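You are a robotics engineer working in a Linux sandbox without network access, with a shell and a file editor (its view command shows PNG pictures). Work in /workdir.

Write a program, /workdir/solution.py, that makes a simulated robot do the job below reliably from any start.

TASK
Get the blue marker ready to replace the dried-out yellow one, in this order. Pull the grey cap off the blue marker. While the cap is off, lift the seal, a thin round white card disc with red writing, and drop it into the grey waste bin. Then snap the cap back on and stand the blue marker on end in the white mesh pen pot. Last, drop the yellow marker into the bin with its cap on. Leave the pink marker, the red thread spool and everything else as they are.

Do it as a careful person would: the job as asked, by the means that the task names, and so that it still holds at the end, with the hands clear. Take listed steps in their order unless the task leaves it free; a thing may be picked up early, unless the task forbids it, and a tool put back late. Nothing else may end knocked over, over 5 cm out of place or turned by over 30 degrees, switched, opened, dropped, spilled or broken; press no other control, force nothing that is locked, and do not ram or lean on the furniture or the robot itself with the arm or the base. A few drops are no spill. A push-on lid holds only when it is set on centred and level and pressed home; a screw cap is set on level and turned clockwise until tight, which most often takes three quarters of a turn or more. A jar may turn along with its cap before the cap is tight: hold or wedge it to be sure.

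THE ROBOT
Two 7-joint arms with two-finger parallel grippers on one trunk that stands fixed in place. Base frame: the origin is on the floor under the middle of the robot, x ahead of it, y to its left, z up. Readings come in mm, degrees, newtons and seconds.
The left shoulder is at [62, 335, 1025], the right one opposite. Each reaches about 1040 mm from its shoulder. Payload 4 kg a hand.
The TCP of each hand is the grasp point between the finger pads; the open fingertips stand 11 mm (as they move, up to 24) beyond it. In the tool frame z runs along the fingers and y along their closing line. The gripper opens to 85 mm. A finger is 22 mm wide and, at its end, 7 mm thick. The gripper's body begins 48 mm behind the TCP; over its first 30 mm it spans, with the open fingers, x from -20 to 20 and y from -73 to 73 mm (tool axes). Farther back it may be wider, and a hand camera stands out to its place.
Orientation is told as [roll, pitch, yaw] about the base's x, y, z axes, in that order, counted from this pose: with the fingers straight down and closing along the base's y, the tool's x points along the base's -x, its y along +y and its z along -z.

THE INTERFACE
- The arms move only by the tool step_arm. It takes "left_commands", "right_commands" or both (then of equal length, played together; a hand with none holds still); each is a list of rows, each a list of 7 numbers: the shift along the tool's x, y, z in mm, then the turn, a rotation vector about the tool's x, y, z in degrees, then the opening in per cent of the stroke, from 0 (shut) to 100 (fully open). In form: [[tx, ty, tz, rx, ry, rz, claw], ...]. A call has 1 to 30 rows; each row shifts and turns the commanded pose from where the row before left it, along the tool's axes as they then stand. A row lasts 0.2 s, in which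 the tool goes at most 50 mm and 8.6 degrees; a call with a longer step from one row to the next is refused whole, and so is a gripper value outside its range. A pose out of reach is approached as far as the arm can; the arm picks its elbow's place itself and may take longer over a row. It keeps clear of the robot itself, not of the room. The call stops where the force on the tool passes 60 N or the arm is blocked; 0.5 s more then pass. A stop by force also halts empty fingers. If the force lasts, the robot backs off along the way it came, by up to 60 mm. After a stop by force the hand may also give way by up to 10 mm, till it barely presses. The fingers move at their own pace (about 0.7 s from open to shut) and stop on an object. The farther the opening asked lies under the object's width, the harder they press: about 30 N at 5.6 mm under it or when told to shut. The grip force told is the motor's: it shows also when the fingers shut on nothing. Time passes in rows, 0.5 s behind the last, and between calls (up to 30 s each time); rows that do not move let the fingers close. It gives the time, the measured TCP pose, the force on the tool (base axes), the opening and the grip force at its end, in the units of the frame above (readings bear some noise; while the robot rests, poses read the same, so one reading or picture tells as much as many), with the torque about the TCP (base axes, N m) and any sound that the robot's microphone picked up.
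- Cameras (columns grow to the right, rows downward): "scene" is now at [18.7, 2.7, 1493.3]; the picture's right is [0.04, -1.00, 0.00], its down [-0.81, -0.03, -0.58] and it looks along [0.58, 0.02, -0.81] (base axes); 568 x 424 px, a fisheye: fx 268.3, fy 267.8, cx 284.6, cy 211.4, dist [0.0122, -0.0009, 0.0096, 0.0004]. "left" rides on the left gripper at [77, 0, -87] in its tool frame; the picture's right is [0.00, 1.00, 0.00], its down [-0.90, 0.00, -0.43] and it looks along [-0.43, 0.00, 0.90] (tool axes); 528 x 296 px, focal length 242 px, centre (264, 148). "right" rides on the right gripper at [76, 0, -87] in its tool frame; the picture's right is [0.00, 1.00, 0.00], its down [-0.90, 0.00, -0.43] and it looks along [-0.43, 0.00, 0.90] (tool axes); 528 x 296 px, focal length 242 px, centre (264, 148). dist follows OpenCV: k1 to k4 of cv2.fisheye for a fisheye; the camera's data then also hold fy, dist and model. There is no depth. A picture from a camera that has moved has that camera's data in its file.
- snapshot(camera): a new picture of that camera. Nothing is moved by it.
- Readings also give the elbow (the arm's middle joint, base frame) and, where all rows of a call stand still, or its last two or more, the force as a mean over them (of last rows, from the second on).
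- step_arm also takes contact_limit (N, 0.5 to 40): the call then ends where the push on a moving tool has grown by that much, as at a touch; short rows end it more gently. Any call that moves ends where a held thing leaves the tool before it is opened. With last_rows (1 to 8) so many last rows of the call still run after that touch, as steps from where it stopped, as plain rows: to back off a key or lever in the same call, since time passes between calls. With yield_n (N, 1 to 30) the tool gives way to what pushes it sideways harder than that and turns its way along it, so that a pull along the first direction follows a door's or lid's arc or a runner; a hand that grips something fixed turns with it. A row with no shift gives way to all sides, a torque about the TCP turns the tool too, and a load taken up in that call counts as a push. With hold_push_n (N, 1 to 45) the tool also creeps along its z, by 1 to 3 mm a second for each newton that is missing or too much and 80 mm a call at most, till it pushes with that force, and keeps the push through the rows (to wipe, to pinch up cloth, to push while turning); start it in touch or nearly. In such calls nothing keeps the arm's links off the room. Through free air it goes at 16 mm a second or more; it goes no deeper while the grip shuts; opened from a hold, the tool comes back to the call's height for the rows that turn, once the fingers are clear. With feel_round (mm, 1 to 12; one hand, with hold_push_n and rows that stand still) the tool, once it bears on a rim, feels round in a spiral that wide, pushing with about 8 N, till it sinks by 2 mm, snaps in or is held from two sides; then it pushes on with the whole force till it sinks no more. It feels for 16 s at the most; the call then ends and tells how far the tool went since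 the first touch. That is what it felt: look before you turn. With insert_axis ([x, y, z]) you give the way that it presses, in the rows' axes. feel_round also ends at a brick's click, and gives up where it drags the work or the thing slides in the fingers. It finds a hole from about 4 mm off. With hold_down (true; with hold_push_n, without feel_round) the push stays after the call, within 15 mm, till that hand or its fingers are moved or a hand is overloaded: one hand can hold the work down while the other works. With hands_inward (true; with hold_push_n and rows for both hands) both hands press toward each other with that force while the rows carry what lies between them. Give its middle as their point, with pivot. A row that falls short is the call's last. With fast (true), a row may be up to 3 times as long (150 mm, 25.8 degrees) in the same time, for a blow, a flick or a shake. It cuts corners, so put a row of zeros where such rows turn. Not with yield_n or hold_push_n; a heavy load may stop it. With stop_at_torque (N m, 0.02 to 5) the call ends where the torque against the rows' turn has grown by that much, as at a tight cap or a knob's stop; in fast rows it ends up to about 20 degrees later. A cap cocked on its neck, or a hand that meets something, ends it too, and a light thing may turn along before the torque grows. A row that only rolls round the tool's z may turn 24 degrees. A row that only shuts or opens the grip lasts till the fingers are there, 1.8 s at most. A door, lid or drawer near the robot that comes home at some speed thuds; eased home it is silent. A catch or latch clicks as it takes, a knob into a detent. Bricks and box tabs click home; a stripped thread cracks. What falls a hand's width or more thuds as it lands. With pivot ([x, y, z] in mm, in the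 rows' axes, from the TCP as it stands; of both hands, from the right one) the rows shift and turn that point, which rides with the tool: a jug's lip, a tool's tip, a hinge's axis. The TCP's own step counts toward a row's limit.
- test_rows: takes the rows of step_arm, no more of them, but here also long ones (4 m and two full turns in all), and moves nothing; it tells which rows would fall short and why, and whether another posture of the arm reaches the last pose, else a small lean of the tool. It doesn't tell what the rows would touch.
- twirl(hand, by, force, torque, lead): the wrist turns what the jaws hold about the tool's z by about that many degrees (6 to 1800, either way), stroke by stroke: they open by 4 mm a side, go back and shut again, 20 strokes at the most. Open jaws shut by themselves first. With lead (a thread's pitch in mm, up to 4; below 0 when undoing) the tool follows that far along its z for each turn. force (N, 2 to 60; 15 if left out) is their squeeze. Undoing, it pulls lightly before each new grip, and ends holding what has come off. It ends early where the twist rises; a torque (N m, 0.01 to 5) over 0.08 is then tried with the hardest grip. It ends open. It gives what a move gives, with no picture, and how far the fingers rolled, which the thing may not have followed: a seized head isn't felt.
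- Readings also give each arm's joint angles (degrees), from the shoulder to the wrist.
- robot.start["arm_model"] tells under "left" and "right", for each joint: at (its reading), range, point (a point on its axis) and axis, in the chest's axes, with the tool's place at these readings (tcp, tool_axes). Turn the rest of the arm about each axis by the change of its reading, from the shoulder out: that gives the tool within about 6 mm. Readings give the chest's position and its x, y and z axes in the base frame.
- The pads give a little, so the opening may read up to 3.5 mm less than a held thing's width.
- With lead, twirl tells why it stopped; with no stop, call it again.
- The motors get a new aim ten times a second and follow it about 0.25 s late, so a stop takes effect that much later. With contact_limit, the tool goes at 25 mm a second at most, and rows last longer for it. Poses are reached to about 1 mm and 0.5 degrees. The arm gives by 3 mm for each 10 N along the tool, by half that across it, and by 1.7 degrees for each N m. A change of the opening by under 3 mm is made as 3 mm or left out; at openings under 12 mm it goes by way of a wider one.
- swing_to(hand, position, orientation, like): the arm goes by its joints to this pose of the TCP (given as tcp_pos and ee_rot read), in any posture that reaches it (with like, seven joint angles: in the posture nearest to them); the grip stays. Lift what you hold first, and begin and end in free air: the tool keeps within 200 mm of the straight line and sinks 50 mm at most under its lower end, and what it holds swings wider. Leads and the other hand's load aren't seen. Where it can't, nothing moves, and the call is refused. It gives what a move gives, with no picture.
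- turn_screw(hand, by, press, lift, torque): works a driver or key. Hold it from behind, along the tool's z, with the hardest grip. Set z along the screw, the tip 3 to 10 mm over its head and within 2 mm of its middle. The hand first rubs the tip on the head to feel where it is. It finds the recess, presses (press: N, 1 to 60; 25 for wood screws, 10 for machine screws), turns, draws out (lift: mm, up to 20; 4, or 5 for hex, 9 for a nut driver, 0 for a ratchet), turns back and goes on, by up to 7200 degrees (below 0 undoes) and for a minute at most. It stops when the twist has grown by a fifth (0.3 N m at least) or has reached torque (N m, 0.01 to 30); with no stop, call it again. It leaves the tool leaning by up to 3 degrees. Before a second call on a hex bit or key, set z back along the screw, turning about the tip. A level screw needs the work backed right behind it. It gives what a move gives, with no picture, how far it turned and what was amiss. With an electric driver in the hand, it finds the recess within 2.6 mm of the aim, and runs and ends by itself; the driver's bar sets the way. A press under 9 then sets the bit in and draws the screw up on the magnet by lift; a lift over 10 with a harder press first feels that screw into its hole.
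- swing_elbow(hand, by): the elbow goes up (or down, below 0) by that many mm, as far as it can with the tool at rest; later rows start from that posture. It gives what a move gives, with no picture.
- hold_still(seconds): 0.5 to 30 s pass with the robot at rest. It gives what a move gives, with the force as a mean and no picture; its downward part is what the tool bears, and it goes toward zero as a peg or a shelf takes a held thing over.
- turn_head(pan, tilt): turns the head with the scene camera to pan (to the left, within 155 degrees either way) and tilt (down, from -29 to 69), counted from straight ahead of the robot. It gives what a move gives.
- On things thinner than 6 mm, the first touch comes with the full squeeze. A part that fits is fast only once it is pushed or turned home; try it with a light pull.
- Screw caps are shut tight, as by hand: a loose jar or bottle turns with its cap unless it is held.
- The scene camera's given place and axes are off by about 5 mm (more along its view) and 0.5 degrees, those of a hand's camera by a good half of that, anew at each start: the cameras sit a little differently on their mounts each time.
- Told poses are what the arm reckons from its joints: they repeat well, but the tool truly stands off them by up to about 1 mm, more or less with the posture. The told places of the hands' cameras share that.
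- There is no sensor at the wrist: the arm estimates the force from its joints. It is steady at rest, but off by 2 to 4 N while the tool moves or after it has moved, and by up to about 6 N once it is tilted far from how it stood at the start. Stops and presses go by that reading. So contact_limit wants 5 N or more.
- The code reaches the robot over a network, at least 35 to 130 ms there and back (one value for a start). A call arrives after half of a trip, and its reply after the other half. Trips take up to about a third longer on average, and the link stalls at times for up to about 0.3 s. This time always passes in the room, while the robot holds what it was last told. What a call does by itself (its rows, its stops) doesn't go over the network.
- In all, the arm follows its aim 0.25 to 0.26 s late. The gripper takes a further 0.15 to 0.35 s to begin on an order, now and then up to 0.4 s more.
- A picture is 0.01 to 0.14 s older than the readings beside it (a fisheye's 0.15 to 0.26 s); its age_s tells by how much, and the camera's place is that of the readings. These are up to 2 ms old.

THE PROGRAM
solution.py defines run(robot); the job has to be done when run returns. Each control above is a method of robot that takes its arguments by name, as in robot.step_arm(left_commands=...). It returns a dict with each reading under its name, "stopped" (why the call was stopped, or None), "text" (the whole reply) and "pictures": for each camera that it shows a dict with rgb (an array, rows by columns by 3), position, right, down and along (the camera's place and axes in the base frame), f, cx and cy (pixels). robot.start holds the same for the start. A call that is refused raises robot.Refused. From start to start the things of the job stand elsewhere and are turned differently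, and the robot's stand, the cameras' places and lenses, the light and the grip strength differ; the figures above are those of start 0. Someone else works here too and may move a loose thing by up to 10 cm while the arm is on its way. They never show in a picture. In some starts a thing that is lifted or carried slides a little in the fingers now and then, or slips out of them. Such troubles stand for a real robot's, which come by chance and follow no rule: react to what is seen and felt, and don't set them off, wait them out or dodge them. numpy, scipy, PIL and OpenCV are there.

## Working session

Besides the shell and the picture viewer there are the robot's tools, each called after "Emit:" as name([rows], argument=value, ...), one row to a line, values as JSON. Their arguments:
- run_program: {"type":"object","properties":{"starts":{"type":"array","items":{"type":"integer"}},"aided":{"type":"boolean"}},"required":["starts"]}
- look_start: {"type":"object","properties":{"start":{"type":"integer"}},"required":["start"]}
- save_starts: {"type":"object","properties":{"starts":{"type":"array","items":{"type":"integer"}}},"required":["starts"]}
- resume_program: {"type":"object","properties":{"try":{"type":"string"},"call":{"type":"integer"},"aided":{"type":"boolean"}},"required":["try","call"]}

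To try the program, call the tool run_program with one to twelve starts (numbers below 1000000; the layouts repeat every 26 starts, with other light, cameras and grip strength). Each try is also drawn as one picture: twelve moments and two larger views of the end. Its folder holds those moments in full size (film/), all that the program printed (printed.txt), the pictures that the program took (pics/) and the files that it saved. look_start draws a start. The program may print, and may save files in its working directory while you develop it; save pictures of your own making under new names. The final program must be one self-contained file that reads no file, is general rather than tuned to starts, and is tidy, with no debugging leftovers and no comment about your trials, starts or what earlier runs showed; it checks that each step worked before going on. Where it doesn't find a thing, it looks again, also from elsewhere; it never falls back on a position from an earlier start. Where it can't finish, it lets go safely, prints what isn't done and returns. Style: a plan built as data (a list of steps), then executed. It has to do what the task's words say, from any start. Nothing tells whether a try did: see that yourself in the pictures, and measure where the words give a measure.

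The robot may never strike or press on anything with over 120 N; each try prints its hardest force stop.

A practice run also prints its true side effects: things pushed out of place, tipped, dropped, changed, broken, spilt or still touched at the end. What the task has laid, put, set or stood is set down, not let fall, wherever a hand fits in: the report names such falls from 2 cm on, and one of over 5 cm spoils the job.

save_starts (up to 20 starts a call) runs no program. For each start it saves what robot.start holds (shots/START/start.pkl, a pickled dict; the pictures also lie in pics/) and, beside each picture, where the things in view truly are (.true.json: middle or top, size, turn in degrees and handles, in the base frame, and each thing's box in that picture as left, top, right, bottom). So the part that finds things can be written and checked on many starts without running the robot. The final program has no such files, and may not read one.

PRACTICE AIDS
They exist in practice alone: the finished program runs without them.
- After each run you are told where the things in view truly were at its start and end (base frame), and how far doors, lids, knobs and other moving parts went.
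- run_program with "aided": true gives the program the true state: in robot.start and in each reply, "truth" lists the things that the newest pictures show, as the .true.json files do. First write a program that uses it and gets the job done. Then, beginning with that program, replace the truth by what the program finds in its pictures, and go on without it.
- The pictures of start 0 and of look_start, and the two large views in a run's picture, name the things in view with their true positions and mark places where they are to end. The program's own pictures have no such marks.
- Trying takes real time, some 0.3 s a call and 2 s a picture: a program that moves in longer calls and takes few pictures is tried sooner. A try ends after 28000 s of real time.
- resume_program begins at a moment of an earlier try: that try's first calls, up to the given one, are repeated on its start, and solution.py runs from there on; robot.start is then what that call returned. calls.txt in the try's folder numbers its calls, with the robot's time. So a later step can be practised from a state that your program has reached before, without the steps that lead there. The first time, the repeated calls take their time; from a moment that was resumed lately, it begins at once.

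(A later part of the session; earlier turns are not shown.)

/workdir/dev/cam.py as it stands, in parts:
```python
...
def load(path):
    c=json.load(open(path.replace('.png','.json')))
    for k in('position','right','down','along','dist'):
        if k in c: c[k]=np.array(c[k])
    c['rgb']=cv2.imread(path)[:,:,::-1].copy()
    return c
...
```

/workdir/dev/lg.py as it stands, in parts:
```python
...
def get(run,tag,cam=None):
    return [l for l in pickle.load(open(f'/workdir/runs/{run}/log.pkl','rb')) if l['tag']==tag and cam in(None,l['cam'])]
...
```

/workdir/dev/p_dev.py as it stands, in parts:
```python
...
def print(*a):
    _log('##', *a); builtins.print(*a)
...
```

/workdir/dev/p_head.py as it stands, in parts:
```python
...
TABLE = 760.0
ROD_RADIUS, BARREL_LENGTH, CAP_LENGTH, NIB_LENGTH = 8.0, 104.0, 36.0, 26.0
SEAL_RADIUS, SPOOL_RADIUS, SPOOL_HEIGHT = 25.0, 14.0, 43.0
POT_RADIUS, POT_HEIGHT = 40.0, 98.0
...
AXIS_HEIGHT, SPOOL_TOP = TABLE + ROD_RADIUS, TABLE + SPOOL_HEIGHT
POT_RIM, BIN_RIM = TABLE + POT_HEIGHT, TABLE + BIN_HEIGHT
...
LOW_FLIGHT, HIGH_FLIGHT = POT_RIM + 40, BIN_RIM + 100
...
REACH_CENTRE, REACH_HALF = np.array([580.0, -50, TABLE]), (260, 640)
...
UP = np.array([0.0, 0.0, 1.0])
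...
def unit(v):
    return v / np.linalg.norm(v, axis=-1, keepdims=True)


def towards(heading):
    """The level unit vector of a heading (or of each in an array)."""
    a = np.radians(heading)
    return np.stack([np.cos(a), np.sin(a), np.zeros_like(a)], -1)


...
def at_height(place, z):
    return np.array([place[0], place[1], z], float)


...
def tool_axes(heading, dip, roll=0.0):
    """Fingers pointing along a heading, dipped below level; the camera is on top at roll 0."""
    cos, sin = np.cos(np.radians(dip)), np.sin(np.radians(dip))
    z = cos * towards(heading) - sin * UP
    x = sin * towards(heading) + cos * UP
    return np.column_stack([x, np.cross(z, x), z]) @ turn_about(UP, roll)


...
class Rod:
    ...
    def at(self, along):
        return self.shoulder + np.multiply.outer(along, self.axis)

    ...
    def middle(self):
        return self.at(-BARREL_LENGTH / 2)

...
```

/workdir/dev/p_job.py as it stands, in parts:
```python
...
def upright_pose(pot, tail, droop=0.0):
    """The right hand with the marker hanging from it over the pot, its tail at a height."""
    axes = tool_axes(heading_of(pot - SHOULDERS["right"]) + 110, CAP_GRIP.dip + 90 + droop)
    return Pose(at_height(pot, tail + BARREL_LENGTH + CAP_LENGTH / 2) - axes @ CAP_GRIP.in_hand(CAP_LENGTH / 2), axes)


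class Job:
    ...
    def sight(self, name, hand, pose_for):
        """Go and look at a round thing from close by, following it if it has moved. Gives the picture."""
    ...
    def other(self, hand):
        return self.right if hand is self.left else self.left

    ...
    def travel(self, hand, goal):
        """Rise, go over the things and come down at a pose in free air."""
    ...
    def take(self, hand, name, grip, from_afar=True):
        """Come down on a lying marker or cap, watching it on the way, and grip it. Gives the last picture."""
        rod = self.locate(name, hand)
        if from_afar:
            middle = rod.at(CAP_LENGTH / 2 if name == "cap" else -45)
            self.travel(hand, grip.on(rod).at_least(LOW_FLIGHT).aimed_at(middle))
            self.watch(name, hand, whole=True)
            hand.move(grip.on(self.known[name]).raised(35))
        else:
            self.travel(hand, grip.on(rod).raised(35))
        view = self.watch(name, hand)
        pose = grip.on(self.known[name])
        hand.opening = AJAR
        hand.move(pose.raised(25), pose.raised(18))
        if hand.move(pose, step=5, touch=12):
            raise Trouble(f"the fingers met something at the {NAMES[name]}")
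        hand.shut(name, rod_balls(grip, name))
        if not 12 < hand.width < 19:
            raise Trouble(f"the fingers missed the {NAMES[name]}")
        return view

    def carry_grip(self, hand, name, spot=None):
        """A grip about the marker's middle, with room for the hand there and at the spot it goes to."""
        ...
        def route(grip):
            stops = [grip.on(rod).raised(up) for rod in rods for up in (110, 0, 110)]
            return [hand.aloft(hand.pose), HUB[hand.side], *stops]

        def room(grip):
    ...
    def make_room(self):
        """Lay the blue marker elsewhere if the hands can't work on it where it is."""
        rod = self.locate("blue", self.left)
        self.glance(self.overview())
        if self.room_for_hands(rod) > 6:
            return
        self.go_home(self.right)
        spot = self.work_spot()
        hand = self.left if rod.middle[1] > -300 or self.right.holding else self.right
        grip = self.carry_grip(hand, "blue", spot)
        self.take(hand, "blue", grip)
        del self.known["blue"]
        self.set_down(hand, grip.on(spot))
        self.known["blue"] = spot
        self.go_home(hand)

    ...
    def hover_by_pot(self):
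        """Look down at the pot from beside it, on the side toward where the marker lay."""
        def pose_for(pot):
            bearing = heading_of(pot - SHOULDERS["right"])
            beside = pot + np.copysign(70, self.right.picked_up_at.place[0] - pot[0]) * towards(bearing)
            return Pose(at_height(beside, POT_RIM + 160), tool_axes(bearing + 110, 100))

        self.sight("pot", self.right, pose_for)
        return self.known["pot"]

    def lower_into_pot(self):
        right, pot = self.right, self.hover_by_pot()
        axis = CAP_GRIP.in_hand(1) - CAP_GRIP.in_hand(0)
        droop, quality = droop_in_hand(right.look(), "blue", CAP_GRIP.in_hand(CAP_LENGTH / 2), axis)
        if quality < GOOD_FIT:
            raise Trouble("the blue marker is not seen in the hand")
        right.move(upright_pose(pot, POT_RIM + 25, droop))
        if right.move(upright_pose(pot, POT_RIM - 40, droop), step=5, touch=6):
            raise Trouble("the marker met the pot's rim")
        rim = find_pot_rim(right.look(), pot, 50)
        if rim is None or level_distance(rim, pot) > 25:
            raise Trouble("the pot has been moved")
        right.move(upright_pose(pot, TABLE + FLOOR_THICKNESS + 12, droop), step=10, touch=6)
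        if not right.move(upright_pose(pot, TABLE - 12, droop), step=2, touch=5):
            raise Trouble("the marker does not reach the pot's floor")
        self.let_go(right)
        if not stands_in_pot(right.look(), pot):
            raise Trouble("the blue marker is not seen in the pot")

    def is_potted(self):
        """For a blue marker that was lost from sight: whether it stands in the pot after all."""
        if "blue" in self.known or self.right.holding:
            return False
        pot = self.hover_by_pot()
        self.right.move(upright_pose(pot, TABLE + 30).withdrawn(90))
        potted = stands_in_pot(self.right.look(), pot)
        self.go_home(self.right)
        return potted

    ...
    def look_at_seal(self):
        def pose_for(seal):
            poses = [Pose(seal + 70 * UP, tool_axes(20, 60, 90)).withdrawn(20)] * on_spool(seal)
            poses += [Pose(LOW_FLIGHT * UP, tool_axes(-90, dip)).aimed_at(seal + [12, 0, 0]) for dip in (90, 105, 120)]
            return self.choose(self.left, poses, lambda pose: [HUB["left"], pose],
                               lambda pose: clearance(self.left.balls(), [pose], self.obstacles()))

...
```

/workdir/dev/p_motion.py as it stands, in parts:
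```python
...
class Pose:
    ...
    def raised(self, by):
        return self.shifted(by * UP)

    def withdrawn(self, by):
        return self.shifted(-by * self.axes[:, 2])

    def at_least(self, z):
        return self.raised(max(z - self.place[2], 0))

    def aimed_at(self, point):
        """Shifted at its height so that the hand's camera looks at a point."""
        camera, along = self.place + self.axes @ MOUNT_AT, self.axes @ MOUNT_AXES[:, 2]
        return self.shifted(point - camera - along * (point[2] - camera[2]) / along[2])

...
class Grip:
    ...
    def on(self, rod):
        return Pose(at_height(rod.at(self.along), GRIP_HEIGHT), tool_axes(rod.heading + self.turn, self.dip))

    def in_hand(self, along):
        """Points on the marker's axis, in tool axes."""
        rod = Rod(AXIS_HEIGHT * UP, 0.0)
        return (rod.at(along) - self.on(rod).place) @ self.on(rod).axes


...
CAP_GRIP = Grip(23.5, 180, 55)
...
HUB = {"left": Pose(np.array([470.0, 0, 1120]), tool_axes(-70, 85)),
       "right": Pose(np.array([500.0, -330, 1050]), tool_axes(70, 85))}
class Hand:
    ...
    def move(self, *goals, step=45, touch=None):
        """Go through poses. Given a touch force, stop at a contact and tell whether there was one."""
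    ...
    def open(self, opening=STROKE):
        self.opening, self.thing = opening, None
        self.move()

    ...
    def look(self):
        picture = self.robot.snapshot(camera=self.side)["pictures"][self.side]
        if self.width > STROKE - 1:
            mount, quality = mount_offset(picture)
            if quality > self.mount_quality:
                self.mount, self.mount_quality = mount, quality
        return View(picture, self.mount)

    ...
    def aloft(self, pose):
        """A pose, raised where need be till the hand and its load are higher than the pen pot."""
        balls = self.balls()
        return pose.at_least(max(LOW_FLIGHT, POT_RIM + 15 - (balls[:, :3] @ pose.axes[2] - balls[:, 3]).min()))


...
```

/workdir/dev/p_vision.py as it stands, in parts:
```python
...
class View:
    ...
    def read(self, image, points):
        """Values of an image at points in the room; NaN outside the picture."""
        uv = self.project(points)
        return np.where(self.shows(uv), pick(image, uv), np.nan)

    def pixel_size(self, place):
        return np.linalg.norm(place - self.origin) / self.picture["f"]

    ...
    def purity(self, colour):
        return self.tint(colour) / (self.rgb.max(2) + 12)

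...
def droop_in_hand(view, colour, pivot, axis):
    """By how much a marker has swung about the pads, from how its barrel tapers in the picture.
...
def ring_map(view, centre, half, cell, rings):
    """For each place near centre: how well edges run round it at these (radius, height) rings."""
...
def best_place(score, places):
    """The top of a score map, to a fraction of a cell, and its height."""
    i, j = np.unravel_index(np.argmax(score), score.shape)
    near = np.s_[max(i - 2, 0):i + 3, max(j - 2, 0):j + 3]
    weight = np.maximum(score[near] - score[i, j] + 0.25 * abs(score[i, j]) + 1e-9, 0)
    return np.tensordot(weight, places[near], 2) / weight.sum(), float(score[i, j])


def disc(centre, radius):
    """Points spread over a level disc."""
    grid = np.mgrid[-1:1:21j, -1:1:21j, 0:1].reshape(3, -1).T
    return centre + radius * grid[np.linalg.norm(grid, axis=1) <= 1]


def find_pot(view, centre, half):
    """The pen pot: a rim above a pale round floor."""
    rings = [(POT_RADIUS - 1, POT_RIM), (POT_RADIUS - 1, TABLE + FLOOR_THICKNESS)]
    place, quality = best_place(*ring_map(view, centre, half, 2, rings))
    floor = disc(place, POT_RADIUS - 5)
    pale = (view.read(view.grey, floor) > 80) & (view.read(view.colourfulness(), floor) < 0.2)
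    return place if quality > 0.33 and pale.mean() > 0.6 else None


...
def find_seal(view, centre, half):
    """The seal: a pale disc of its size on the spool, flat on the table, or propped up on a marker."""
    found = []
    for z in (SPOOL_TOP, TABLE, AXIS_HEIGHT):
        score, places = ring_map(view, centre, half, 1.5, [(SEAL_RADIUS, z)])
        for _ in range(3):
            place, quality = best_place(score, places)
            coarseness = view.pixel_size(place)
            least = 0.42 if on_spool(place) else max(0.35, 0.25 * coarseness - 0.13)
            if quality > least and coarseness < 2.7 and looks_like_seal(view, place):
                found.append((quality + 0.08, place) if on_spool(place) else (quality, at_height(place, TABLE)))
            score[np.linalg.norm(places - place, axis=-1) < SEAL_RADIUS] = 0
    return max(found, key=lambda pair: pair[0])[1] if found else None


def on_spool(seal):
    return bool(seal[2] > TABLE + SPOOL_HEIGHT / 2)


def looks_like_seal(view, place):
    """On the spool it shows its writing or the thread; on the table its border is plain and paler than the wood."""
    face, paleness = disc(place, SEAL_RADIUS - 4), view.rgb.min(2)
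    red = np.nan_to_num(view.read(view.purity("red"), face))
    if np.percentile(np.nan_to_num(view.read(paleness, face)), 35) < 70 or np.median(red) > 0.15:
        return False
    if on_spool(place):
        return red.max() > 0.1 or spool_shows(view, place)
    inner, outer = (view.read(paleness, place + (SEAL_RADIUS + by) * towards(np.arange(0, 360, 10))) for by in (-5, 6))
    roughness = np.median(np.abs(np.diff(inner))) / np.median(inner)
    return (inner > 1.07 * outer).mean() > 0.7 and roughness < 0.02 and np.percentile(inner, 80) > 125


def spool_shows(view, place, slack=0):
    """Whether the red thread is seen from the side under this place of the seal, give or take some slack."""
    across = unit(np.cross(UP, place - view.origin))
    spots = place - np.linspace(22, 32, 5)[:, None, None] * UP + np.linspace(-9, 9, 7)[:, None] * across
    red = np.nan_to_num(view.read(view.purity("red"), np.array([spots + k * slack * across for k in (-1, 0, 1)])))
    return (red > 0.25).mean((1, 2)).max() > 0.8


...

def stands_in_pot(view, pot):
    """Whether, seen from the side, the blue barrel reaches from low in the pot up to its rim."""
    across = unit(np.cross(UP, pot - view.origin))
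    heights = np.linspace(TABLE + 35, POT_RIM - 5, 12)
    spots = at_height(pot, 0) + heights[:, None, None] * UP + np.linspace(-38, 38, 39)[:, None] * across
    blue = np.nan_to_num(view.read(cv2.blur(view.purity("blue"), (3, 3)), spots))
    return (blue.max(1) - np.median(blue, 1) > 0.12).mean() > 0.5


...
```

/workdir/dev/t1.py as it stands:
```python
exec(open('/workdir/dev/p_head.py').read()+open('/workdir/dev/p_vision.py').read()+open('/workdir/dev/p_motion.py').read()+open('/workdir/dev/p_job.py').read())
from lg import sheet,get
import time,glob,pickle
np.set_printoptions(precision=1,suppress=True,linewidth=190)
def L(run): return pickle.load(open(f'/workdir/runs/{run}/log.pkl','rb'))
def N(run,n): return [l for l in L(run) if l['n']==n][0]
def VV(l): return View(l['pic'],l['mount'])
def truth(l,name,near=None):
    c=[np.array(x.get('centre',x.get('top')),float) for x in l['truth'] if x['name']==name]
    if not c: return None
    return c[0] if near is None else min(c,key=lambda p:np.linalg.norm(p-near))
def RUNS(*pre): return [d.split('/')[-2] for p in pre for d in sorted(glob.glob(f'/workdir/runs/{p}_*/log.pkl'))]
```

View /workdir/pics/a.png

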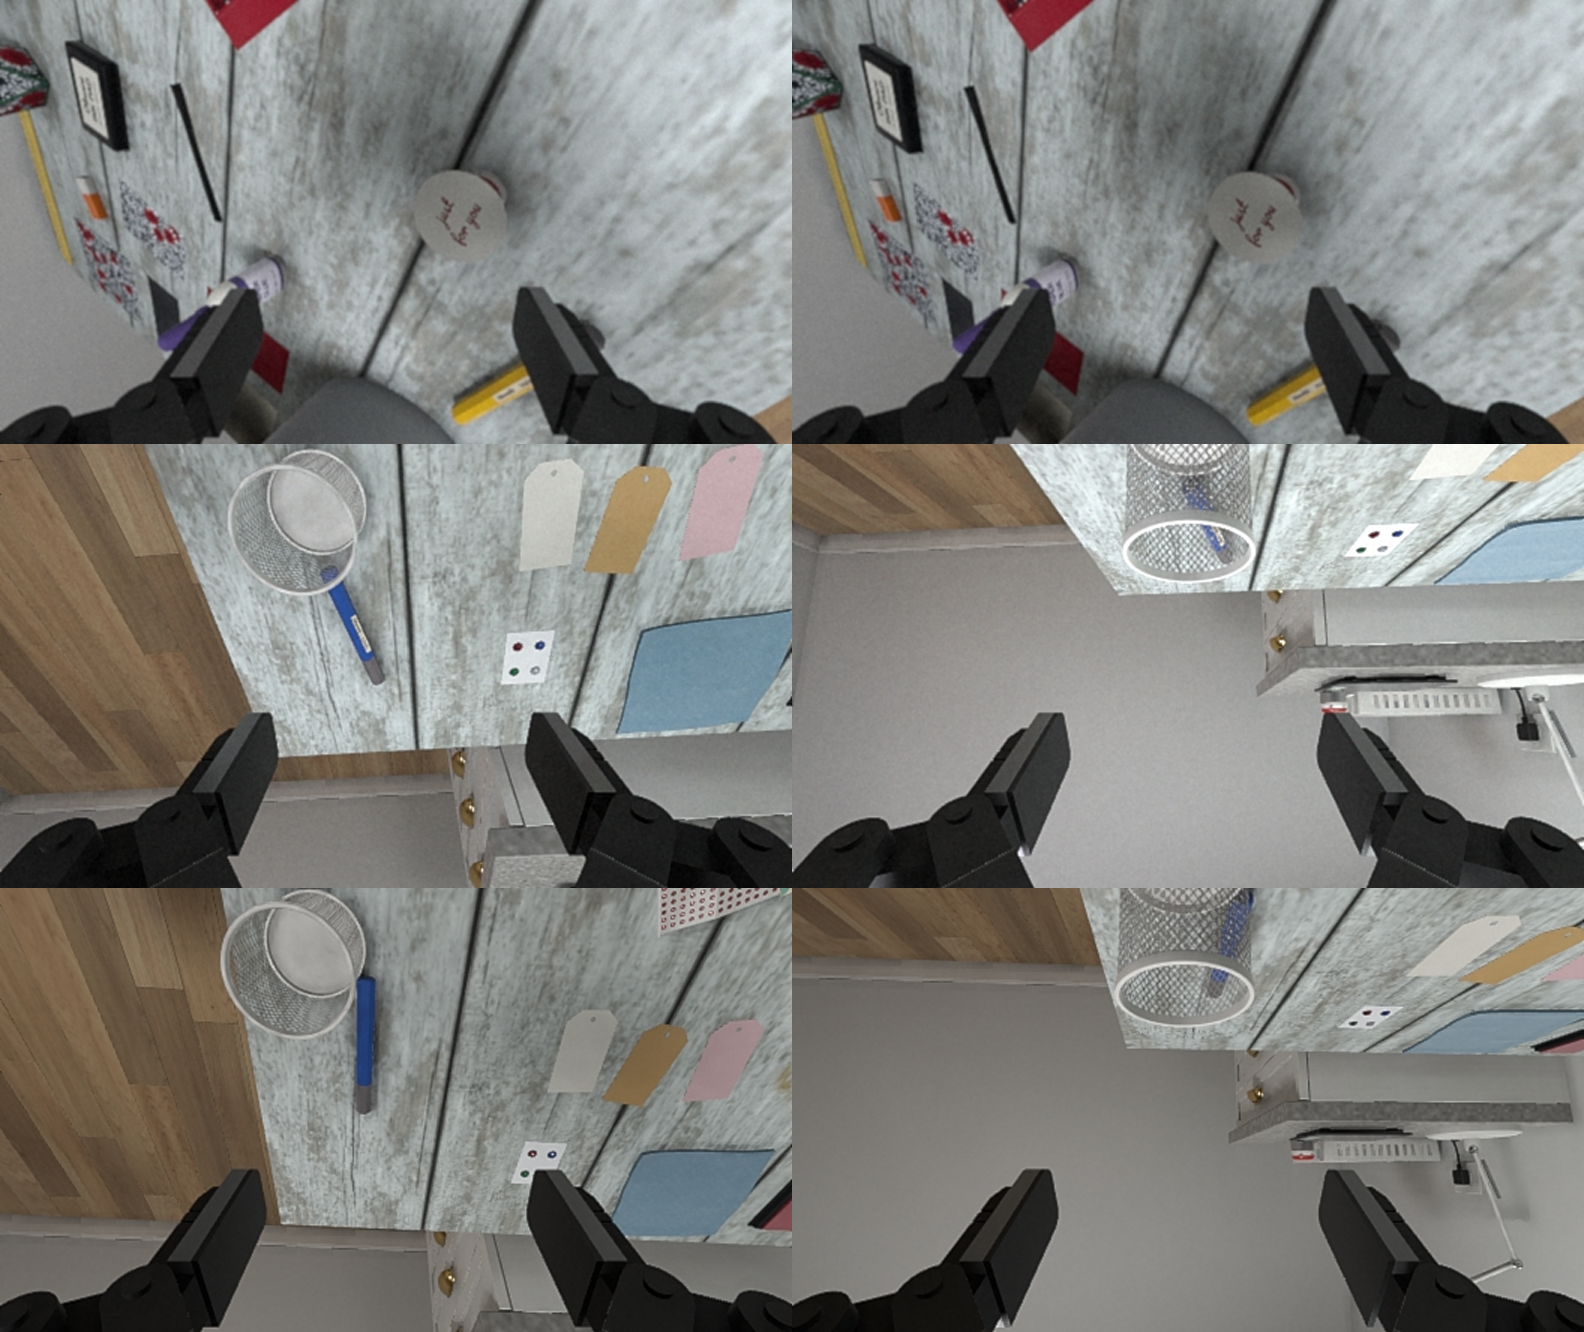

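```bash
cd /workdir/dev; cat t35.py; cat > t41.py <<'E'
exec(open('t1.py').read())
for l in [l for l in L('025_start146') if l['tag'].startswith('sight<look_at_seal')][:4]:
    v=VV(l); c=np.array([600.,-61,803])
    score,places=ring_map(v,c,130,1.5,[(SEAL_RADIUS,SPOOL_TOP)])
    for _ in range(3):
        p,q=best_place(score,places)
        face=disc(p,21); pale=v.rgb.min(2)
        red=np.nan_to_num(v.read(v.purity('red'),face))
        print(l['n'],p,round(q,2),looks_like_seal(v,p),np.percentile(np.nan_to_num(v.read(pale,face)),35).round(),np.median(red).round(2),red.max().round(2),spool_shows(v,p))
        score[np.linalg.norm(places-p,axis=-1)<25]=0
E
python t41.py
```

```text
exec(open('t1.py').read())
from multiprocessing import Pool
def one(r):
    out=[]; S=None; n=0
    for l in L(r):
        s=truth(l,'round greeting topper'); S=s if s is not None else S
        if not any(k in l['tag'] for k in ('locate','look_at_seal','survey','watch<take<bin','sight<pinch')): continue
        if l['cam']=='scene': continue
        v=VV(l); p=find_seal(v,REACH_CENTRE,REACH_HALF); n+=1
        if p is not None and (S is None or level_distance(S,p)>7 or abs(S[2]-p[2])>15): out.append(f"WRONG {r} {l['n']} {l['tag'][:16]} {p} {S} px{v.pixel_size(p):.1f}")
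        if p is None and s is not None and s[2]<810 and v.pixel_size(s)<2.1 and 'bin' not in l['tag']: out.append(f"miss {r} {l['n']} {l['tag'][:16]} {S} px{v.pixel_size(s):.1f}")
    return out
with Pool(2) as p:
    for o in p.map(one,RUNS('013','017','018')):
        for x in o: print(x)
92 [600.4 -61.7 803. ] 0.37 True 112.0 0.04 0.19 False
92 [485.1  -7.9 803. ] 0.35 False 29.0 0.0 0.05 False
92 [521.9  60.4 803. ] 0.3 False 32.0 0.0 0.22 False
104 [600.2 -61.8 803. ] 0.36 True 105.0 0.04 0.24 False
104 [493.8  -4.  803. ] 0.35 False 27.0 -0.0 0.08 False
104 [522.8  58.2 803. ] 0.31 False 28.0 0.0 0.24 False
114 [600.4 -61.8 803. ] 0.38 True 106.0 0.03 0.21 False
114 [494.6  -4.  803. ] 0.37 False 27.0 -0.01 0.09 False
114 [523.1  57.7 803. ] 0.31 False 26.0 0.0 0.23 False
131 [600.5 -61.3 803. ] 0.38 True 106.0 0.03 0.2 False
131 [523.3  57.9 803. ] 0.33 False 26.0 0.0 0.23 False
131 [486.   -9.2 803. ] 0.33 False 29.0 -0.0 0.09 False
```

```bash
cd /workdir/dev; nproc; ls ../runs | sed 's/_start.*//' | sort | uniq -c | tr '\n' ' '; cat > t42.py <<'E'
exec(open('t1.py').read())
from multiprocessing import Pool
def feats(v,p):
    face=disc(p,SEAL_RADIUS-4); pale=v.rgb.min(2)
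    red=np.nan_to_num(v.read(v.purity('red'),face))
    inner=v.read(pale,p+(SEAL_RADIUS-4.5)*towards(np.arange(0,360,10)))
    rough=np.nanmedian(np.abs(np.diff(inner)))/np.nanmedian(inner)
    spread=(np.nanpercentile(inner,90)-np.nanpercentile(inner,10))/np.nanmedian(inner)
    core=np.nan_to_num(v.read(v.purity('red'),disc(p,16)))
    return [red.max(),np.percentile(core,92)-np.median(core),rough,spread,spool_shows(v,p)]
def one(r):
    out=[]; S=None
    for l in L(r):
        if not l.get('truth'): continue
        s=truth(l,'round greeting topper'); S=s if s is not None else S
        if not any(k in l['tag'] for k in ('locate','look_at_seal','survey')): continue
        if l['cam']=='scene' or 'mount' not in l: continue
        v=VV(l); close='look_at_seal' in l['tag'].split('<')[1:2]
        centre,half=(at_height(S,803),130) if close and S is not None else (REACH_CENTRE,REACH_HALF)
        score,places=ring_map(v,centre,half,1.5,[(SEAL_RADIUS,SPOOL_TOP)])
        for _ in range(3):
            p,q=best_place(score,places)
            if q>0.2 and v.pixel_size(p)<2.7 and looks_like_seal(v,p):
                ok=S is not None and np.linalg.norm(S-p)<7
                out.append((r,l['n'],close,ok,q,v.pixel_size(p),*feats(v,p),p))
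            score[np.linalg.norm(places-p,axis=-1)<25]=0
    return out
import warnings; warnings.simplefilter('ignore')
with Pool(2) as p: R=sum(p.map(one,RUNS(*['%03d'%i for i in range(11,26)])),[])
pickle.dump(R,open('/tmp/seal_feats.pkl','wb'))
E
time python t42.py; cat > t43.py <<'E'
import pickle,numpy as np
np.set_printoptions(precision=3,suppress=True,linewidth=190)
R=pickle.load(open('/tmp/seal_feats.pkl','rb'))
for close in (True,False):
  for ok in (True,False):
    A=np.array([r[4:11] for r in R if r[2]==close and r[3]==ok],float)
    print('close',close,'true',ok,len(A)); 
    if len(A): print(np.nanpercentile(A,[0,5,50,95,100],axis=0))
E
python t43.py
```

```text
2
      1 002       1 004       1 005       1 006       1 007       8 008       1 009       1 010       8 011      12 012      12 013       1 014       1 015       1 016      10 017      10 018       6 019       1 020       1 021       8 022       1 023       6 024       8 025 close True true True 66
[[0.326 0.738 0.174 0.076 0.005 0.055 0.   ]
 [0.351 0.745 0.192 0.086 0.007 0.071 0.   ]
 [0.561 0.769 0.252 0.111 0.015 0.173 0.   ]
 [0.717 0.844 0.482 0.238 0.024 0.219 0.   ]
 [0.841 0.971 0.672 0.36  0.027 0.319 0.   ]]
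close True true False 77
[[0.238 0.664 0.12  0.003 0.015 0.136 0.   ]
 [0.252 0.678 0.171 0.004 0.021 0.214 0.   ]
 [0.296 0.845 0.221 0.04  0.065 0.895 0.   ]
 [0.387 1.152 0.521 0.196 0.215 1.313 0.   ]
 [0.444 1.179 0.589 0.199 0.258 1.467 0.   ]]
close False true True 278
[[0.446 1.643 0.101 0.024 0.    0.001 0.   ]
 [0.677 2.364 0.136 0.053 0.001 0.004 0.   ]
 [0.822 2.507 0.193 0.089 0.004 0.017 0.   ]
 [0.899 2.632 0.284 0.154 0.008 0.029 0.   ]
 [0.909 2.695 0.363 0.213 0.011 0.05  0.   ]]
close False true False 121
[[0.304 1.681 0.105 0.006 0.    0.003 0.   ]
 [0.347 2.205 0.119 0.011 0.003 0.013 0.   ]
 [0.431 2.46  0.191 0.085 0.075 0.798 0.   ]
 [0.818 2.651 0.46  0.172 0.211 1.332 0.   ]
 [0.898 2.695 0.668 0.563 0.48  1.728 0.   ]]
real	1m2.781s
user	1m46.240s
sys	0m6.309s
```

```bash
cd /workdir/dev; cat >> t43.py <<'E'
print('false with plain border')
for r in R:
    if not r[3] and (r[9]<0.45 or r[4]>0.5): print(r[0],r[1],r[2],np.array(r[4:11],float),r[11])
print('weak true')
for r in R:
    if r[3] and r[4]<0.47: print(r[0],r[1],r[2],np.array(r[4:11],float),r[11])
E
python t43.py | tail -n +25 | cut -c1-150 | head -90
```

```text
false with plain border
011_start25 5 False [0.758 2.614 0.232 0.1   0.002 0.007 0.   ] [655.343 -16.096 803.   ]
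011_start25 6 False [0.803 2.589 0.285 0.136 0.002 0.004 0.   ] [651.253  -1.723 803.   ]
012_start16 5 False [0.796 2.602 0.225 0.121 0.004 0.024 0.   ] [600.245 -48.507 803.   ]
012_start23 5 False [0.799 2.507 0.139 0.056 0.003 0.013 0.   ] [604.469  -1.261 803.   ]
013_start101 6 False [0.818 2.47  0.183 0.064 0.001 0.003 0.   ] [596.615 -19.25  803.   ]
013_start103 6 False [0.898 2.589 0.225 0.092 0.005 0.026 0.   ] [651.537  -1.862 803.   ]
017_start104 119 False [0.431 1.743 0.149 0.103 0.005 0.022 0.   ] [485.564 -13.319 803.   ]
017_start104 155 False [0.404 1.681 0.17  0.087 0.007 0.046 0.   ] [484.986 -27.863 803.   ]
017_start120 74 True [0.355 0.946 0.198 0.037 0.057 0.378 0.   ] [ 431.182 -168.284  803.   ]
017_start123 6 False [0.892 2.475 0.214 0.093 0.007 0.018 0.   ] [599.193 -17.33  803.   ]
017_start124 79 False [0.381 1.876 0.13  0.061 0.005 0.054 0.   ] [506.748 165.884 803.   ]
017_start127 84 False [0.395 2.205 0.105 0.008 0.064 0.23  0.   ] [760.511 221.225 803.   ]
017_start128 5 False [0.792 2.447 0.155 0.064 0.002 0.013 0.   ] [604.726  34.755 803.   ]
018_start203 6 False [0.848 2.544 0.22  0.108 0.004 0.017 0.   ] [648.179 -20.448 803.   ]
018_start208 5 False [0.599 2.571 0.287 0.158 0.008 0.028 0.   ] [646.137  -2.759 803.   ]
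019_start120 60 False [0.461 1.749 0.119 0.007 0.024 0.287 0.   ] [564.712 -45.403 803.   ]
019_start127 138 True [0.272 0.921 0.195 0.029 0.028 0.159 0.   ] [304.    115.974 803.   ]
019_start127 150 True [0.267 0.928 0.19  0.025 0.034 0.196 0.   ] [303.    115.105 803.   ]
019_start127 162 True [0.359 0.938 0.191 0.027 0.027 0.136 0.   ] [301.511 115.38  803.   ]
019_start128 5 False [0.804 2.444 0.162 0.061 0.003 0.012 0.   ] [604.826  34.623 803.   ]
019_start130 5 False [0.587 2.577 0.146 0.107 0.    0.003 0.   ] [643.384  -7.141 803.   ]
020_start120 11 False [0.443 1.749 0.106 0.014 0.026 0.253 0.   ] [563.925 -45.368 803.   ]
020_start120 30 True [0.301 0.744 0.214 0.006 0.048 0.252 0.   ] [577.471 -87.95  803.   ]
020_start120 46 True [0.268 0.764 0.213 0.012 0.047 0.224 0.   ] [576.76  -89.097 803.   ]
021_start122 50 True [0.255 0.729 0.44  0.027 0.054 0.438 0.   ] [531.28  -31.494 803.   ]
022_start131 76 True [0.33  0.911 0.204 0.027 0.033 0.182 0.   ] [ 306.211 -146.78   803.   ]
022_start131 88 True [0.4   0.87  0.219 0.054 0.052 0.224 0.   ] [ 278.367 -146.937  803.   ]
022_start131 100 True [0.377 0.869 0.196 0.06  0.038 0.231 0.   ] [ 277.774 -148.121  803.   ]
022_start132 154 True [0.267 0.998 0.194 0.02  0.045 0.219 0.   ] [296.706 -10.31  803.   ]
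022_start132 178 True [0.384 0.928 0.17  0.013 0.048 0.258 0.   ] [277.246 -15.625 803.   ]
022_start133 5 False [0.804 2.502 0.228 0.107 0.005 0.016 0.   ] [598.075  -2.272 803.   ]
022_start133 79 False [0.402 2.224 0.114 0.011 0.067 0.255 0.   ] [764.923 224.08  803.   ]
022_start133 254 False [0.392 2.228 0.109 0.012 0.083 0.219 0.   ] [764.535 223.92  803.   ]
022_start135 5 False [0.818 2.449 0.281 0.122 0.005 0.021 0.   ] [546.856  -2.873 803.   ]
022_start138 57 False [0.445 2.41  0.211 0.017 0.054 0.194 0.   ] [811.668 272.984 803.   ]
024_start141 5 False [0.633 2.48  0.13  0.114 0.002 0.005 0.   ] [549.321 -19.195 803.   ]
025_start146 5 False [0.797 2.641 0.154 0.059 0.006 0.027 0.   ] [606.259 -65.557 803.   ]
025_start146 59 False [0.788 2.64  0.146 0.059 0.007 0.033 0.   ] [606.541 -65.604 803.   ]
025_start148 5 False [0.757 2.478 0.266 0.133 0.005 0.017 0.   ] [549.119 -18.072 803.   ]
025_start148 71 False [0.829 2.478 0.25  0.132 0.01  0.025 0.   ] [549.543 -18.368 803.   ]
025_start153 5 False [0.708 2.54  0.13  0.044 0.008 0.019 0.   ] [601.255 -19.07  803.   ]
025_start153 6 False [0.861 2.474 0.158 0.059 0.008 0.026 0.   ] [600.606 -18.989 803.   ]
025_start153 73 False [0.728 2.54  0.126 0.042 0.006 0.015 0.   ] [601.118 -19.778 803.   ]
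025_start153 74 False [0.817 2.473 0.161 0.056 0.006 0.02  0.   ] [600.98  -19.549 803.   ]
weak true
012_start22 5 False [0.446 2.593 0.198 0.134 0.002 0.005 0.   ] [650.4  -10.43 803.  ]
018_start208 35 True [0.441 0.785 0.672 0.36  0.025 0.173 0.   ] [651.052 -10.815 803.   ]
024_start140 50 True [0.453 0.745 0.256 0.112 0.015 0.235 0.   ] [600.718 -60.537 803.   ]
025_start146 92 True [0.366 0.768 0.193 0.085 0.014 0.174 0.   ] [600.437 -61.671 803.   ]
025_start146 104 True [0.361 0.769 0.238 0.093 0.021 0.183 0.   ] [600.24  -61.799 803.   ]
025_start146 114 True [0.38  0.77  0.209 0.091 0.023 0.198 0.   ] [600.355 -61.783 803.   ]
025_start146 131 True [0.376 0.777 0.203 0.101 0.019 0.196 0.   ] [600.483 -61.268 803.   ]
025_start146 143 True [0.383 0.774 0.212 0.088 0.02  0.19  0.   ] [600.195 -61.536 803.   ]
025_start146 153 True [0.354 0.77  0.231 0.097 0.016 0.19  0.   ] [600.387 -61.398 803.   ]
025_start146 167 True [0.369 0.777 0.199 0.09  0.019 0.215 0.   ] [600.233 -61.379 803.   ]
025_start146 179 True [0.374 0.771 0.213 0.099 0.018 0.19  0.   ] [600.037 -61.476 803.   ]
025_start146 189 True [0.349 0.769 0.209 0.102 0.018 0.194 0.   ] [600.232 -61.751 803.   ]
025_start146 206 True [0.349 0.77  0.209 0.102 0.019 0.18  0.   ] [599.874 -61.667 803.   ]
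025_start146 218 True [0.368 0.773 0.227 0.089 0.015 0.194 0.   ] [599.864 -61.608 803.   ]
025_start146 228 True [0.381 0.769 0.208 0.096 0.016 0.187 0.   ] [600.205 -61.605 803.   ]
025_start146 242 True [0.326 0.773 0.199 0.081 0.021 0.187 0.   ] [600.372 -61.695 803.   ]
025_start146 254 True [0.341 0.773 0.218 0.1   0.021 0.207 0.   ] [599.936 -61.495 803.   ]
025_start146 264 True [0.376 0.771 0.22  0.103 0.026 0.197 0.   ] [600.036 -61.428 803.   ]
025_start151 90 True [0.464 0.78  0.296 0.17  0.02  0.188 0.   ] [649.843 -11.425 803.   ]
```

```bash
cd /workdir/runs; grep -n "^##\|= locate\|= work_spot\|= carry" 025_start152/log.txt | head -24 | cut -c1-200; grep -n " test " 025_start152/log.txt | sed -n 1,8p | cut -c1-330; echo; sed -n 40,46p 025_start148/log.txt | cut -c1-330; echo; grep -n " test " 025_start153/log.txt | tail -17 | cut -c1-260 | head -8; tail -12 025_start149/log.txt | cut -c1-330
```

```text
1:## FAULT ['drop', 'yellow', 11]
7:   = locate  [ 573.4  297.1 1030. ]
9:   = locate  [ 536.4 -407.2  764. ]
11:   = locate  [ 649.6 -154.5  768. ] -89.7
14:   = locate  [640.4  98.  768. ] -90.8
16:   = locate  [646.9 -10.7 803. ]
38:   = carry_grip Grip(along=-45.0, turn=0, dip=70) 
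39:## PRE blue [ 583.9 -152.7  768. ] 10
56:   = carry_grip Grip(along=-36.0, turn=0, dip=100) 
57:## PRE yellow [589.6 115.3 768. ] -77
80:   = locate  [ 573.5  297.  1030. ]
82:   = locate  [ 536.5 -407.2  764. ]
84:   = locate  [ 583.6 -155.1  768. ] 10.4
87:   = locate  [597.2 124.6 768. ] -78.8
89:   = locate  [647.5 -11.  803. ]
92:   = work_spot Rod(shoulder=array([ 525.4, -154.2,  768. ]), heading=-90.0) 
93:   = carry_grip Grip(along=-39.0, turn=0, dip=90) 
98:## Could not pull the cap off the blue marker: the left hand finds no clear way.
101:   = work_spot Rod(shoulder=array([ 525.4, -154.2,  768. ]), heading=-90.0) 
102:   = carry_grip Grip(along=-39.0, turn=0, dip=90) 
107:## Could not pull the cap off the blue marker: the left hand finds no clear way.
110:   = work_spot Rod(shoulder=array([ 525.4, -154.2,  768. ]), heading=-90.0) 
111:   = carry_grip Grip(along=-39.0, turn=0, dip=90) 
116:## Could not pull the cap off the blue marker: the left hand finds no clear way.
17:12 test reaches<choose<carry_grip left hand would fall short: row 3, 4, 5, 6, 7, 8 (row 3: joint 4 at its end (1 is at the shoulder); short by 82.0 mm and 5.0 degrees; no clear posture reaches the last pose from here; it does with the tool turned by [-25.0, -16.0, 0.0] degrees about the base a
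18:13 test reaches<choose<carry_grip left hand would fall short: row 3, 4, 5, 6, 7, 8 (row 3: joint 4 at its end (1 is at the shoulder); short by 75.0 mm and 37.0 degrees; no clear posture reaches the last pose from here; it does with the tool turned by [-25.0, -16.0, 0.0] degrees about the base 
19:14 test reaches<choose<carry_grip left hand would fall short: row 3, 4, 5, 6, 7, 8 (row 3: joint 4 at its end (1 is at the shoulder); short by 23.0 mm and 1.0 degrees; no clear posture reaches the last pose from here)
20:15 test reaches<choose<carry_grip left hand would fall short: row 3, 4, 5, 6, 7, 8 (row 3: joint 4 at its end (1 is at the shoulder); short by 100.0 mm and 48.0 degrees; no clear posture reaches the last pose from here; it does with the tool turned by [-6.0, -29.0, 5.0] degrees about the base 
21:16 test reaches<choose<carry_grip left hand would fall short: row 3, 4, 5, 6, 7, 8 (row 3: joint 4 at its end (1 is at the shoulder); short by 129.0 mm and 10.0 degrees; no clear posture reaches the last pose from here; it does with the tool turned by [-6.0, -29.0, 5.0] degrees about the base 
22:17 test reaches<choose<carry_grip left hand would fall short: row 3, 4, 5, 6, 7, 8 (row 3: joint 4 at its end (1 is at the shoulder); short by 24.0 mm and 11.0 degrees; no clear posture reaches the last pose from here)
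23:18 test reaches<choose<carry_grip left hand would fall short: row 6, 7, 8 (row 6: joint 4 at its end (1 is at the shoulder); short by 31.0 mm and 74.0 degrees; no clear posture reaches the last pose from here)
24:19 test reaches<choose<carry_grip left hand would fall short: row 3, 4, 5, 6, 7, 8 (row 3: joint 4 at its end (1 is at the shoulder); short by 114.0 mm and 56.0 degrees; no clear posture reaches the last pose from here; it does with the tool turned by [-6.0, -28.0, 10.0] degrees about the base

33 l unwind<travel<set_down 20.9 [ 549.5 -147.1 1089.3] F [0.1, 0.6, -0.6] w 15.7 q [ 38  47   4  30 -19  91  52]
34 l swing_home<unwind<travel 27.1 [ 480.   300.2 1219.9] F [0.7, -0.1, -0.2] w 15.7 q [  3  17  -1  54   0 109 156]
35 test reaches<choose<travel left hand would fall short: row 2 (row 2: joint 4 at its end (1 is at the shoulder); short by 10.0 mm and 1.0 degrees; another posture of the arm reaches the last pose)
36 test reaches<choose<travel left hand would fall short: row 3 (row 3: joint 4 at its end (1 is at the shoulder); short by 7.0 mm and 1.0 degrees; another posture of the arm reaches the last pose)
37 test reaches<choose<travel left hand would fall short: row 3 (row 3: joint 4 at its end (1 is at the shoulder); short by 7.0 mm and 1.0 degrees; another posture of the arm reaches the last pose)
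38 test reaches<choose<travel left hand would fall short: row 3, 4 (row 3: joint 4 at its end (1 is at the shoulder); short by 68.0 mm and 9.0 degrees; another posture of the arm reaches the last pose)
## pre failed the left hand finds no clear way

274:247 test reaches<choose<carry_grip left hand would fall short: row 3, 4, 5 (row 3: joint 4 at its end (1 is at the shoulder); short by 126.0 mm and 48.0 degrees; no clear posture reaches the last pose from here)
278:249 test reaches<choose<carry_grip left hand would fall short: row 3, 4, 5 (row 3: joint 4 at its end (1 is at the shoulder); short by 152.0 mm and 10.0 degrees; no clear posture reaches the last pose from here; it does with the tool turned by [-3.0, -30.0
279:250 test reaches<choose<carry_grip left hand would fall short: row 3, 4, 5 (row 3: joint 4 at its end (1 is at the shoulder); short by 138.0 mm and 52.0 degrees; no clear posture reaches the last pose from here; it does with the tool turned by [-3.0, -30.0
280:251 test reaches<choose<carry_grip left hand would fall short: row 3, 4, 5 (row 3: joint 4 at its end (1 is at the shoulder); short by 124.0 mm and 8.0 degrees; no clear posture reaches the last pose from here; it does with the tool turned by [-3.0, -29.0,
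281:252 test reaches<choose<carry_grip left hand would fall short: row 3, 4, 5 (row 3: joint 4 at its end (1 is at the shoulder); short by 134.0 mm and 50.0 degrees; no clear posture reaches the last pose from here)
282:253 test reaches<choose<carry_grip left hand would fall short: row 3, 4, 5 (row 3: joint 4 at its end (1 is at the shoulder); short by 182.0 mm and 13.0 degrees; no clear posture reaches the last pose from here)
283:254 test reaches<choose<carry_grip left hand would fall short: row 3, 4, 5 (row 3: joint 4 at its end (1 is at the shoulder); short by 148.0 mm and 55.0 degrees; no clear posture reaches the last pose from here; it does with the tool turned by [-3.0, -29.0
284:255 test reaches<choose<carry_grip left hand would fall short: row 3, 4, 5 (row 3: joint 4 at its end (1 is at the shoulder); short by 98.0 mm and 6.0 degrees; no clear posture reaches the last pose from here; it does with the tool turned by [-3.0, -28.0, 
25 l take<_run 20.9 [ 599.8 -145.7  785.4] F [-0.5, 0.6, 3.0] w 38.2 q [ 35  63   2  54 -23  54  68]
26 l shut<take<_run 22.5 [ 600.  -146.1  786.8] F [0.3, 0.0, 4.3] w 15.5 q [ 35  63   2  54 -23  54  68]
27 test reaches<choose<travel left hand would fall short: row 2 (row 2: joint 4 at its end (1 is at the shoulder); short by 4.0 mm and 1.0 degrees; another posture of the arm reaches the last pose)
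28 test reaches<choose<travel left hand would fall short: row 3 (row 3: joint 4 at its end (1 is at the shoulder); short by 6.0 mm and 0.0 degrees; another posture of the arm reaches the last pose)
29 test reaches<choose<travel left hand would fall short: row 3 (row 3: joint 4 at its end (1 is at the shoulder); short by 7.0 mm and 1.0 degrees; another posture of the arm reaches the last pose)
30 test reaches<choose<travel left hand would fall short: row 1, 3 (row 1: joint 4 at its end (1 is at the shoulder); short by 56.0 mm and 0.0 degrees; another posture of the arm reaches the last pose)
31 test reaches<choose<travel left hand would fall short: row 3, 4 (row 3: joint 4 at its end (1 is at the shoulder); short by 66.0 mm and 10.0 degrees; another posture of the arm reaches the last pose)
32 test reaches<choose<unwind left hand would fall short: row 1 (row 1: joint 4 at its end (1 is at the shoulder); short by 136.0 mm and 0.0 degrees; no clear posture reaches the last pose from here; it does with the tool turned by [-21.0, -20.0, 7.0] degrees about the base axes)
33 test reaches<choose<unwind left hand would fall short: row 1 (row 1: joint 4 at its end (1 is at the shoulder); short by 76.0 mm and 0.0 degrees; no clear posture reaches the last pose from here; it does with the tool turned by [0.0, -28.0, 10.0] degrees about the base axes)
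34 test reaches<choose<unwind left hand would fall short: row 1 (row 1: joint 4 at its end (1 is at the shoulder); short by 12.0 mm and 0.0 degrees; no clear posture reaches the last pose from here; it does with the tool turned by [-11.0, -10.0, 4.0] degrees about the base axes)
36 l unwind<travel<set_down 25.7 [ 599.4 -145.1 1030.5] F [-1.3, 0.6, 1.0] w 15.5 q [ 35  55   3  25 -19  89  55]
36 swing_to swing_home<unwind<travel REFUSED it found no way there; nothing moved
```

```bash
cd /workdir/dev; mkdir -p bak3; cp p_*.py bak3/; python - <<'E'
import re
def sub(f,a,b):
    s=open(f).read(); assert s.count(a)==1,(f,a,s.count(a)); open(f,'w').write(s.replace(a,b))
# seal: accept a faint rim if the writing is read from close by
sub('p_vision.py','''            least = 0.42 if on_spool(place) else max(0.35, 0.25 * coarseness - 0.13)
''','''            if on_spool(place):
                least = 0.2 if coarseness < 1.2 and shows_writing(view, place) else 0.42
            else:
                least = max(0.35, 0.25 * coarseness - 0.13)
''')
sub('p_vision.py','''    inner, outer = (view.read(paleness, place + (SEAL_RADIUS + by) * towards(np.arange(0, 360, 10))) for by in (-5, 6))
    roughness = np.median(np.abs(np.diff(inner))) / np.median(inner)
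    return (inner > 1.07 * outer).mean() > 0.7 and roughness < 0.02 and np.percentile(inner, 80) > 125
''','''    inner, outer = (view.read(paleness, circle(place, SEAL_RADIUS + by)) for by in (-5, 6))
    return (inner > 1.07 * outer).mean() > 0.7 and roughness(inner) < 0.02 and np.percentile(inner, 80) > 125


def shows_writing(view, place):
    """Whether red strokes are seen there within a plain border."""
    red = np.nan_to_num(view.read(view.purity("red"), disc(place, SEAL_RADIUS - 9)))
    border = view.read(view.rgb.min(2), circle(place, SEAL_RADIUS - 5))
    return np.percentile(red, 92) - np.median(red) > 0.055 and roughness(border) < 0.036
''')
sub('p_vision.py','''def find_pot(view''','''def circle(centre, radius):
    return centre + radius * towards(np.arange(0, 360, 10))


def roughness(values):
    return np.median(np.abs(np.diff(values))) / np.median(values)


def find_pot(view''')
sub('p_vision.py','''def stands_in_pot(view, pot):
    """Whether, seen from the side, the blue barrel reaches from low in the pot up to its rim."""
    across = unit(np.cross(UP, pot - view.origin))
    heights = np.linspace(TABLE + 35, POT_RIM - 5, 12)
    spots = at_height(pot, 0) + heights[:, None, None] * UP + np.linspace(-38, 38, 39)[:, None] * across
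    blue = np.nan_to_num(view.read(cv2.blur(view.purity("blue"), (3, 3)), spots))
    return (blue.max(1) - np.median(blue, 1) > 0.12).mean() > 0.5
''','''def stands_in_pot(pot, *views):
    """Whether, from low in the pot up to its rim, there are places that look blue in every picture."""
    spots = np.array([disc(at_height(pot, z), POT_RADIUS - 4) for z in np.linspace(TABLE + 35, POT_RIM - 5, 12)])
    blues = [np.nan_to_num(view.read(cv2.blur(view.purity("blue"), (3, 3)), spots)) for view in views]
    blue = np.min([values - np.median(values, 1, keepdims=True) for values in blues], 0)
    return (blue.max(1) > 0.12).mean() > 0.6
''')
sub('p_job.py','''        self.sight("pot", self.right, pose_for)
        return self.known["pot"]
''','''        return self.sight("pot", self.right, pose_for), self.known["pot"]
''')
sub('p_job.py','''        right, pot = self.right, self.hover_by_pot()
        axis = CAP_GRIP.in_hand(1) - CAP_GRIP.in_hand(0)
        droop, quality = droop_in_hand(right.look(), "blue",''','''        right, (view, pot) = self.right, self.hover_by_pot()
        axis = CAP_GRIP.in_hand(1) - CAP_GRIP.in_hand(0)
        droop, quality = droop_in_hand(view, "blue",''')
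sub('p_job.py','stands_in_pot(right.look(), pot)','stands_in_pot(pot, right.look())')
sub('p_job.py','''        pot = self.hover_by_pot()
        self.right.move(upright_pose(pot, TABLE + 30).withdrawn(90))
        potted = stands_in_pot(self.right.look(), pot)
''','''        from_above, pot = self.hover_by_pot()
        self.right.move(upright_pose(pot, TABLE + 30).withdrawn(90))
        potted = stands_in_pot(pot, from_above, self.right.look())
''')
sub('p_job.py','''tool_axes(20, 60, 90)).withdrawn(20)] * on_spool(seal)
''','''tool_axes(20, 60, 90)).withdrawn(20)]
            poses *= on_spool(seal) and self.searches["seal"] % 2
''')
# either hand may move the blue marker
sub('p_motion.py','''    def in_hand(self, along):''','''    def over(self, rod, along=-45):
        """Higher up, with the camera looking at a point of the marker."""
        return self.on(rod).at_least(LOW_FLIGHT).aimed_at(rod.at(along))

    def in_hand(self, along):''')
sub('p_job.py','''            middle = rod.at(CAP_LENGTH / 2 if name == "cap" else -45)
            self.travel(hand, grip.on(rod).at_least(LOW_FLIGHT).aimed_at(middle))
''','''            self.travel(hand, grip.over(rod, CAP_LENGTH / 2) if name == "cap" else grip.over(rod))
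''')
sub('p_job.py','''            stops = [grip.on(rod).raised(up) for rod in rods for up in (110, 0, 110)]
            return [hand.aloft(hand.pose), HUB[hand.side], *stops]
''','''            stops = [grip.on(rod).raised(up) for rod in rods for up in (130, 0, 130)]
            return [hand.aloft(hand.pose), HUB[hand.side], grip.over(rods[0]), *stops[1:]]
''')
sub('p_job.py','''        hand = self.left if rod.middle[1] > -300 or self.right.holding else self.right
        grip = self.carry_grip(hand, "blue", spot)
''','''        hand = self.left if self.right.holding or rod.middle[1] > -100 else self.right
        try:
            grip = self.carry_grip(hand, "blue", spot)
        except Trouble:
            hand = self.other(hand)
            if hand.holding:
                raise
            grip = self.carry_grip(hand, "blue", spot)
''')
E
cat > t44.py <<'E'
exec(open('t1.py').read())
def cover(pot,*views):
    spots = np.array([disc(at_height(pot, z), POT_RADIUS - 4) for z in np.linspace(TABLE + 35, POT_RIM - 5, 12)])
    blues = [np.nan_to_num(view.read(cv2.blur(view.purity("blue"), (3, 3)), spots)) for view in views]
    blue = np.min([values - np.median(values, 1, keepdims=True) for values in blues], 0)
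    return blue.max(1)
np.set_printoptions(precision=2)
one=[]
for r in RUNS('013','017','018','019','022','024','025'):
    ls=L(r); pot=None
    for i,l in enumerate(ls):
        p=truth(l,'pen pot'); pot=p if p is not None else pot
        if l['tag'].startswith('is_potted'):
            print(r,l['n'],cover(pot,VV(ls[i-1]),VV(l)), [np.round(x['centre']) for x in ls[i-1]['truth'] if x['name']=='marker'])
    q=[l for l in ls if l['tag'].startswith('lower_into_pot')]
    if len(q)>=3: one.append(((cover(pot,VV(q[-1]))>0.12).mean(),np.sort(cover(pot,VV(q[-1])))[4],r))
print(sorted(one)[:8],len(one))
E
python t44.py
```

```text
017_start104 223 [0.01 0.01 0.02 0.01 0.03 0.02 0.02 0.02 0.02 0.02 0.02 0.02] [array([ 651., -156.,  768.]), array([630.,  88., 768.])]
017_start121 108 [0.02 0.02 0.01 0.01 0.01 0.02 0.02 0.02 0.02 0.02 0.03 0.02] [array([ 655., -221.,  768.]), array([630.,  38., 768.])]
022_start133 246 [0.01 0.01 0.01 0.01 0.02 0.01 0.02 0.01 0.01 0.01 0.02 0.01] [array([ 528., -153.,  768.]), array([580.,  88., 768.])]
025_start148 173 [0.03 0.03 0.03 0.01 0.1  0.19 0.26 0.22 0.15 0.02 0.01 0.01] [array([ 514., -651.,  768.]), array([625.,  92., 768.])]
025_start151 156 [0.01 0.01 0.01 0.01 0.02 0.02 0.02 0.02 0.01 0.01 0.01 0.01] [array([ 585., -563.,  768.]), array([692.,  92., 768.])]
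[(np.float64(1.0), np.float32(0.3226804), '024_start145'), (np.float64(1.0), np.float32(0.32525462), '025_start153'), (np.float64(1.0), np.float32(0.33460554), '022_start132'), (np.float64(1.0), np.float32(0.33732575), '018_start207'), (np.float64(1.0), np.float32(0.34119505), '018_start208'), (np.float64(1.0), np.float32(0.35949412), '017_start104'), (np.float64(1.0), np.float32(0.36371696), '017_start123'), (np.float64(1.0), np.float32(0.36497983), '022_start133')] 36
```

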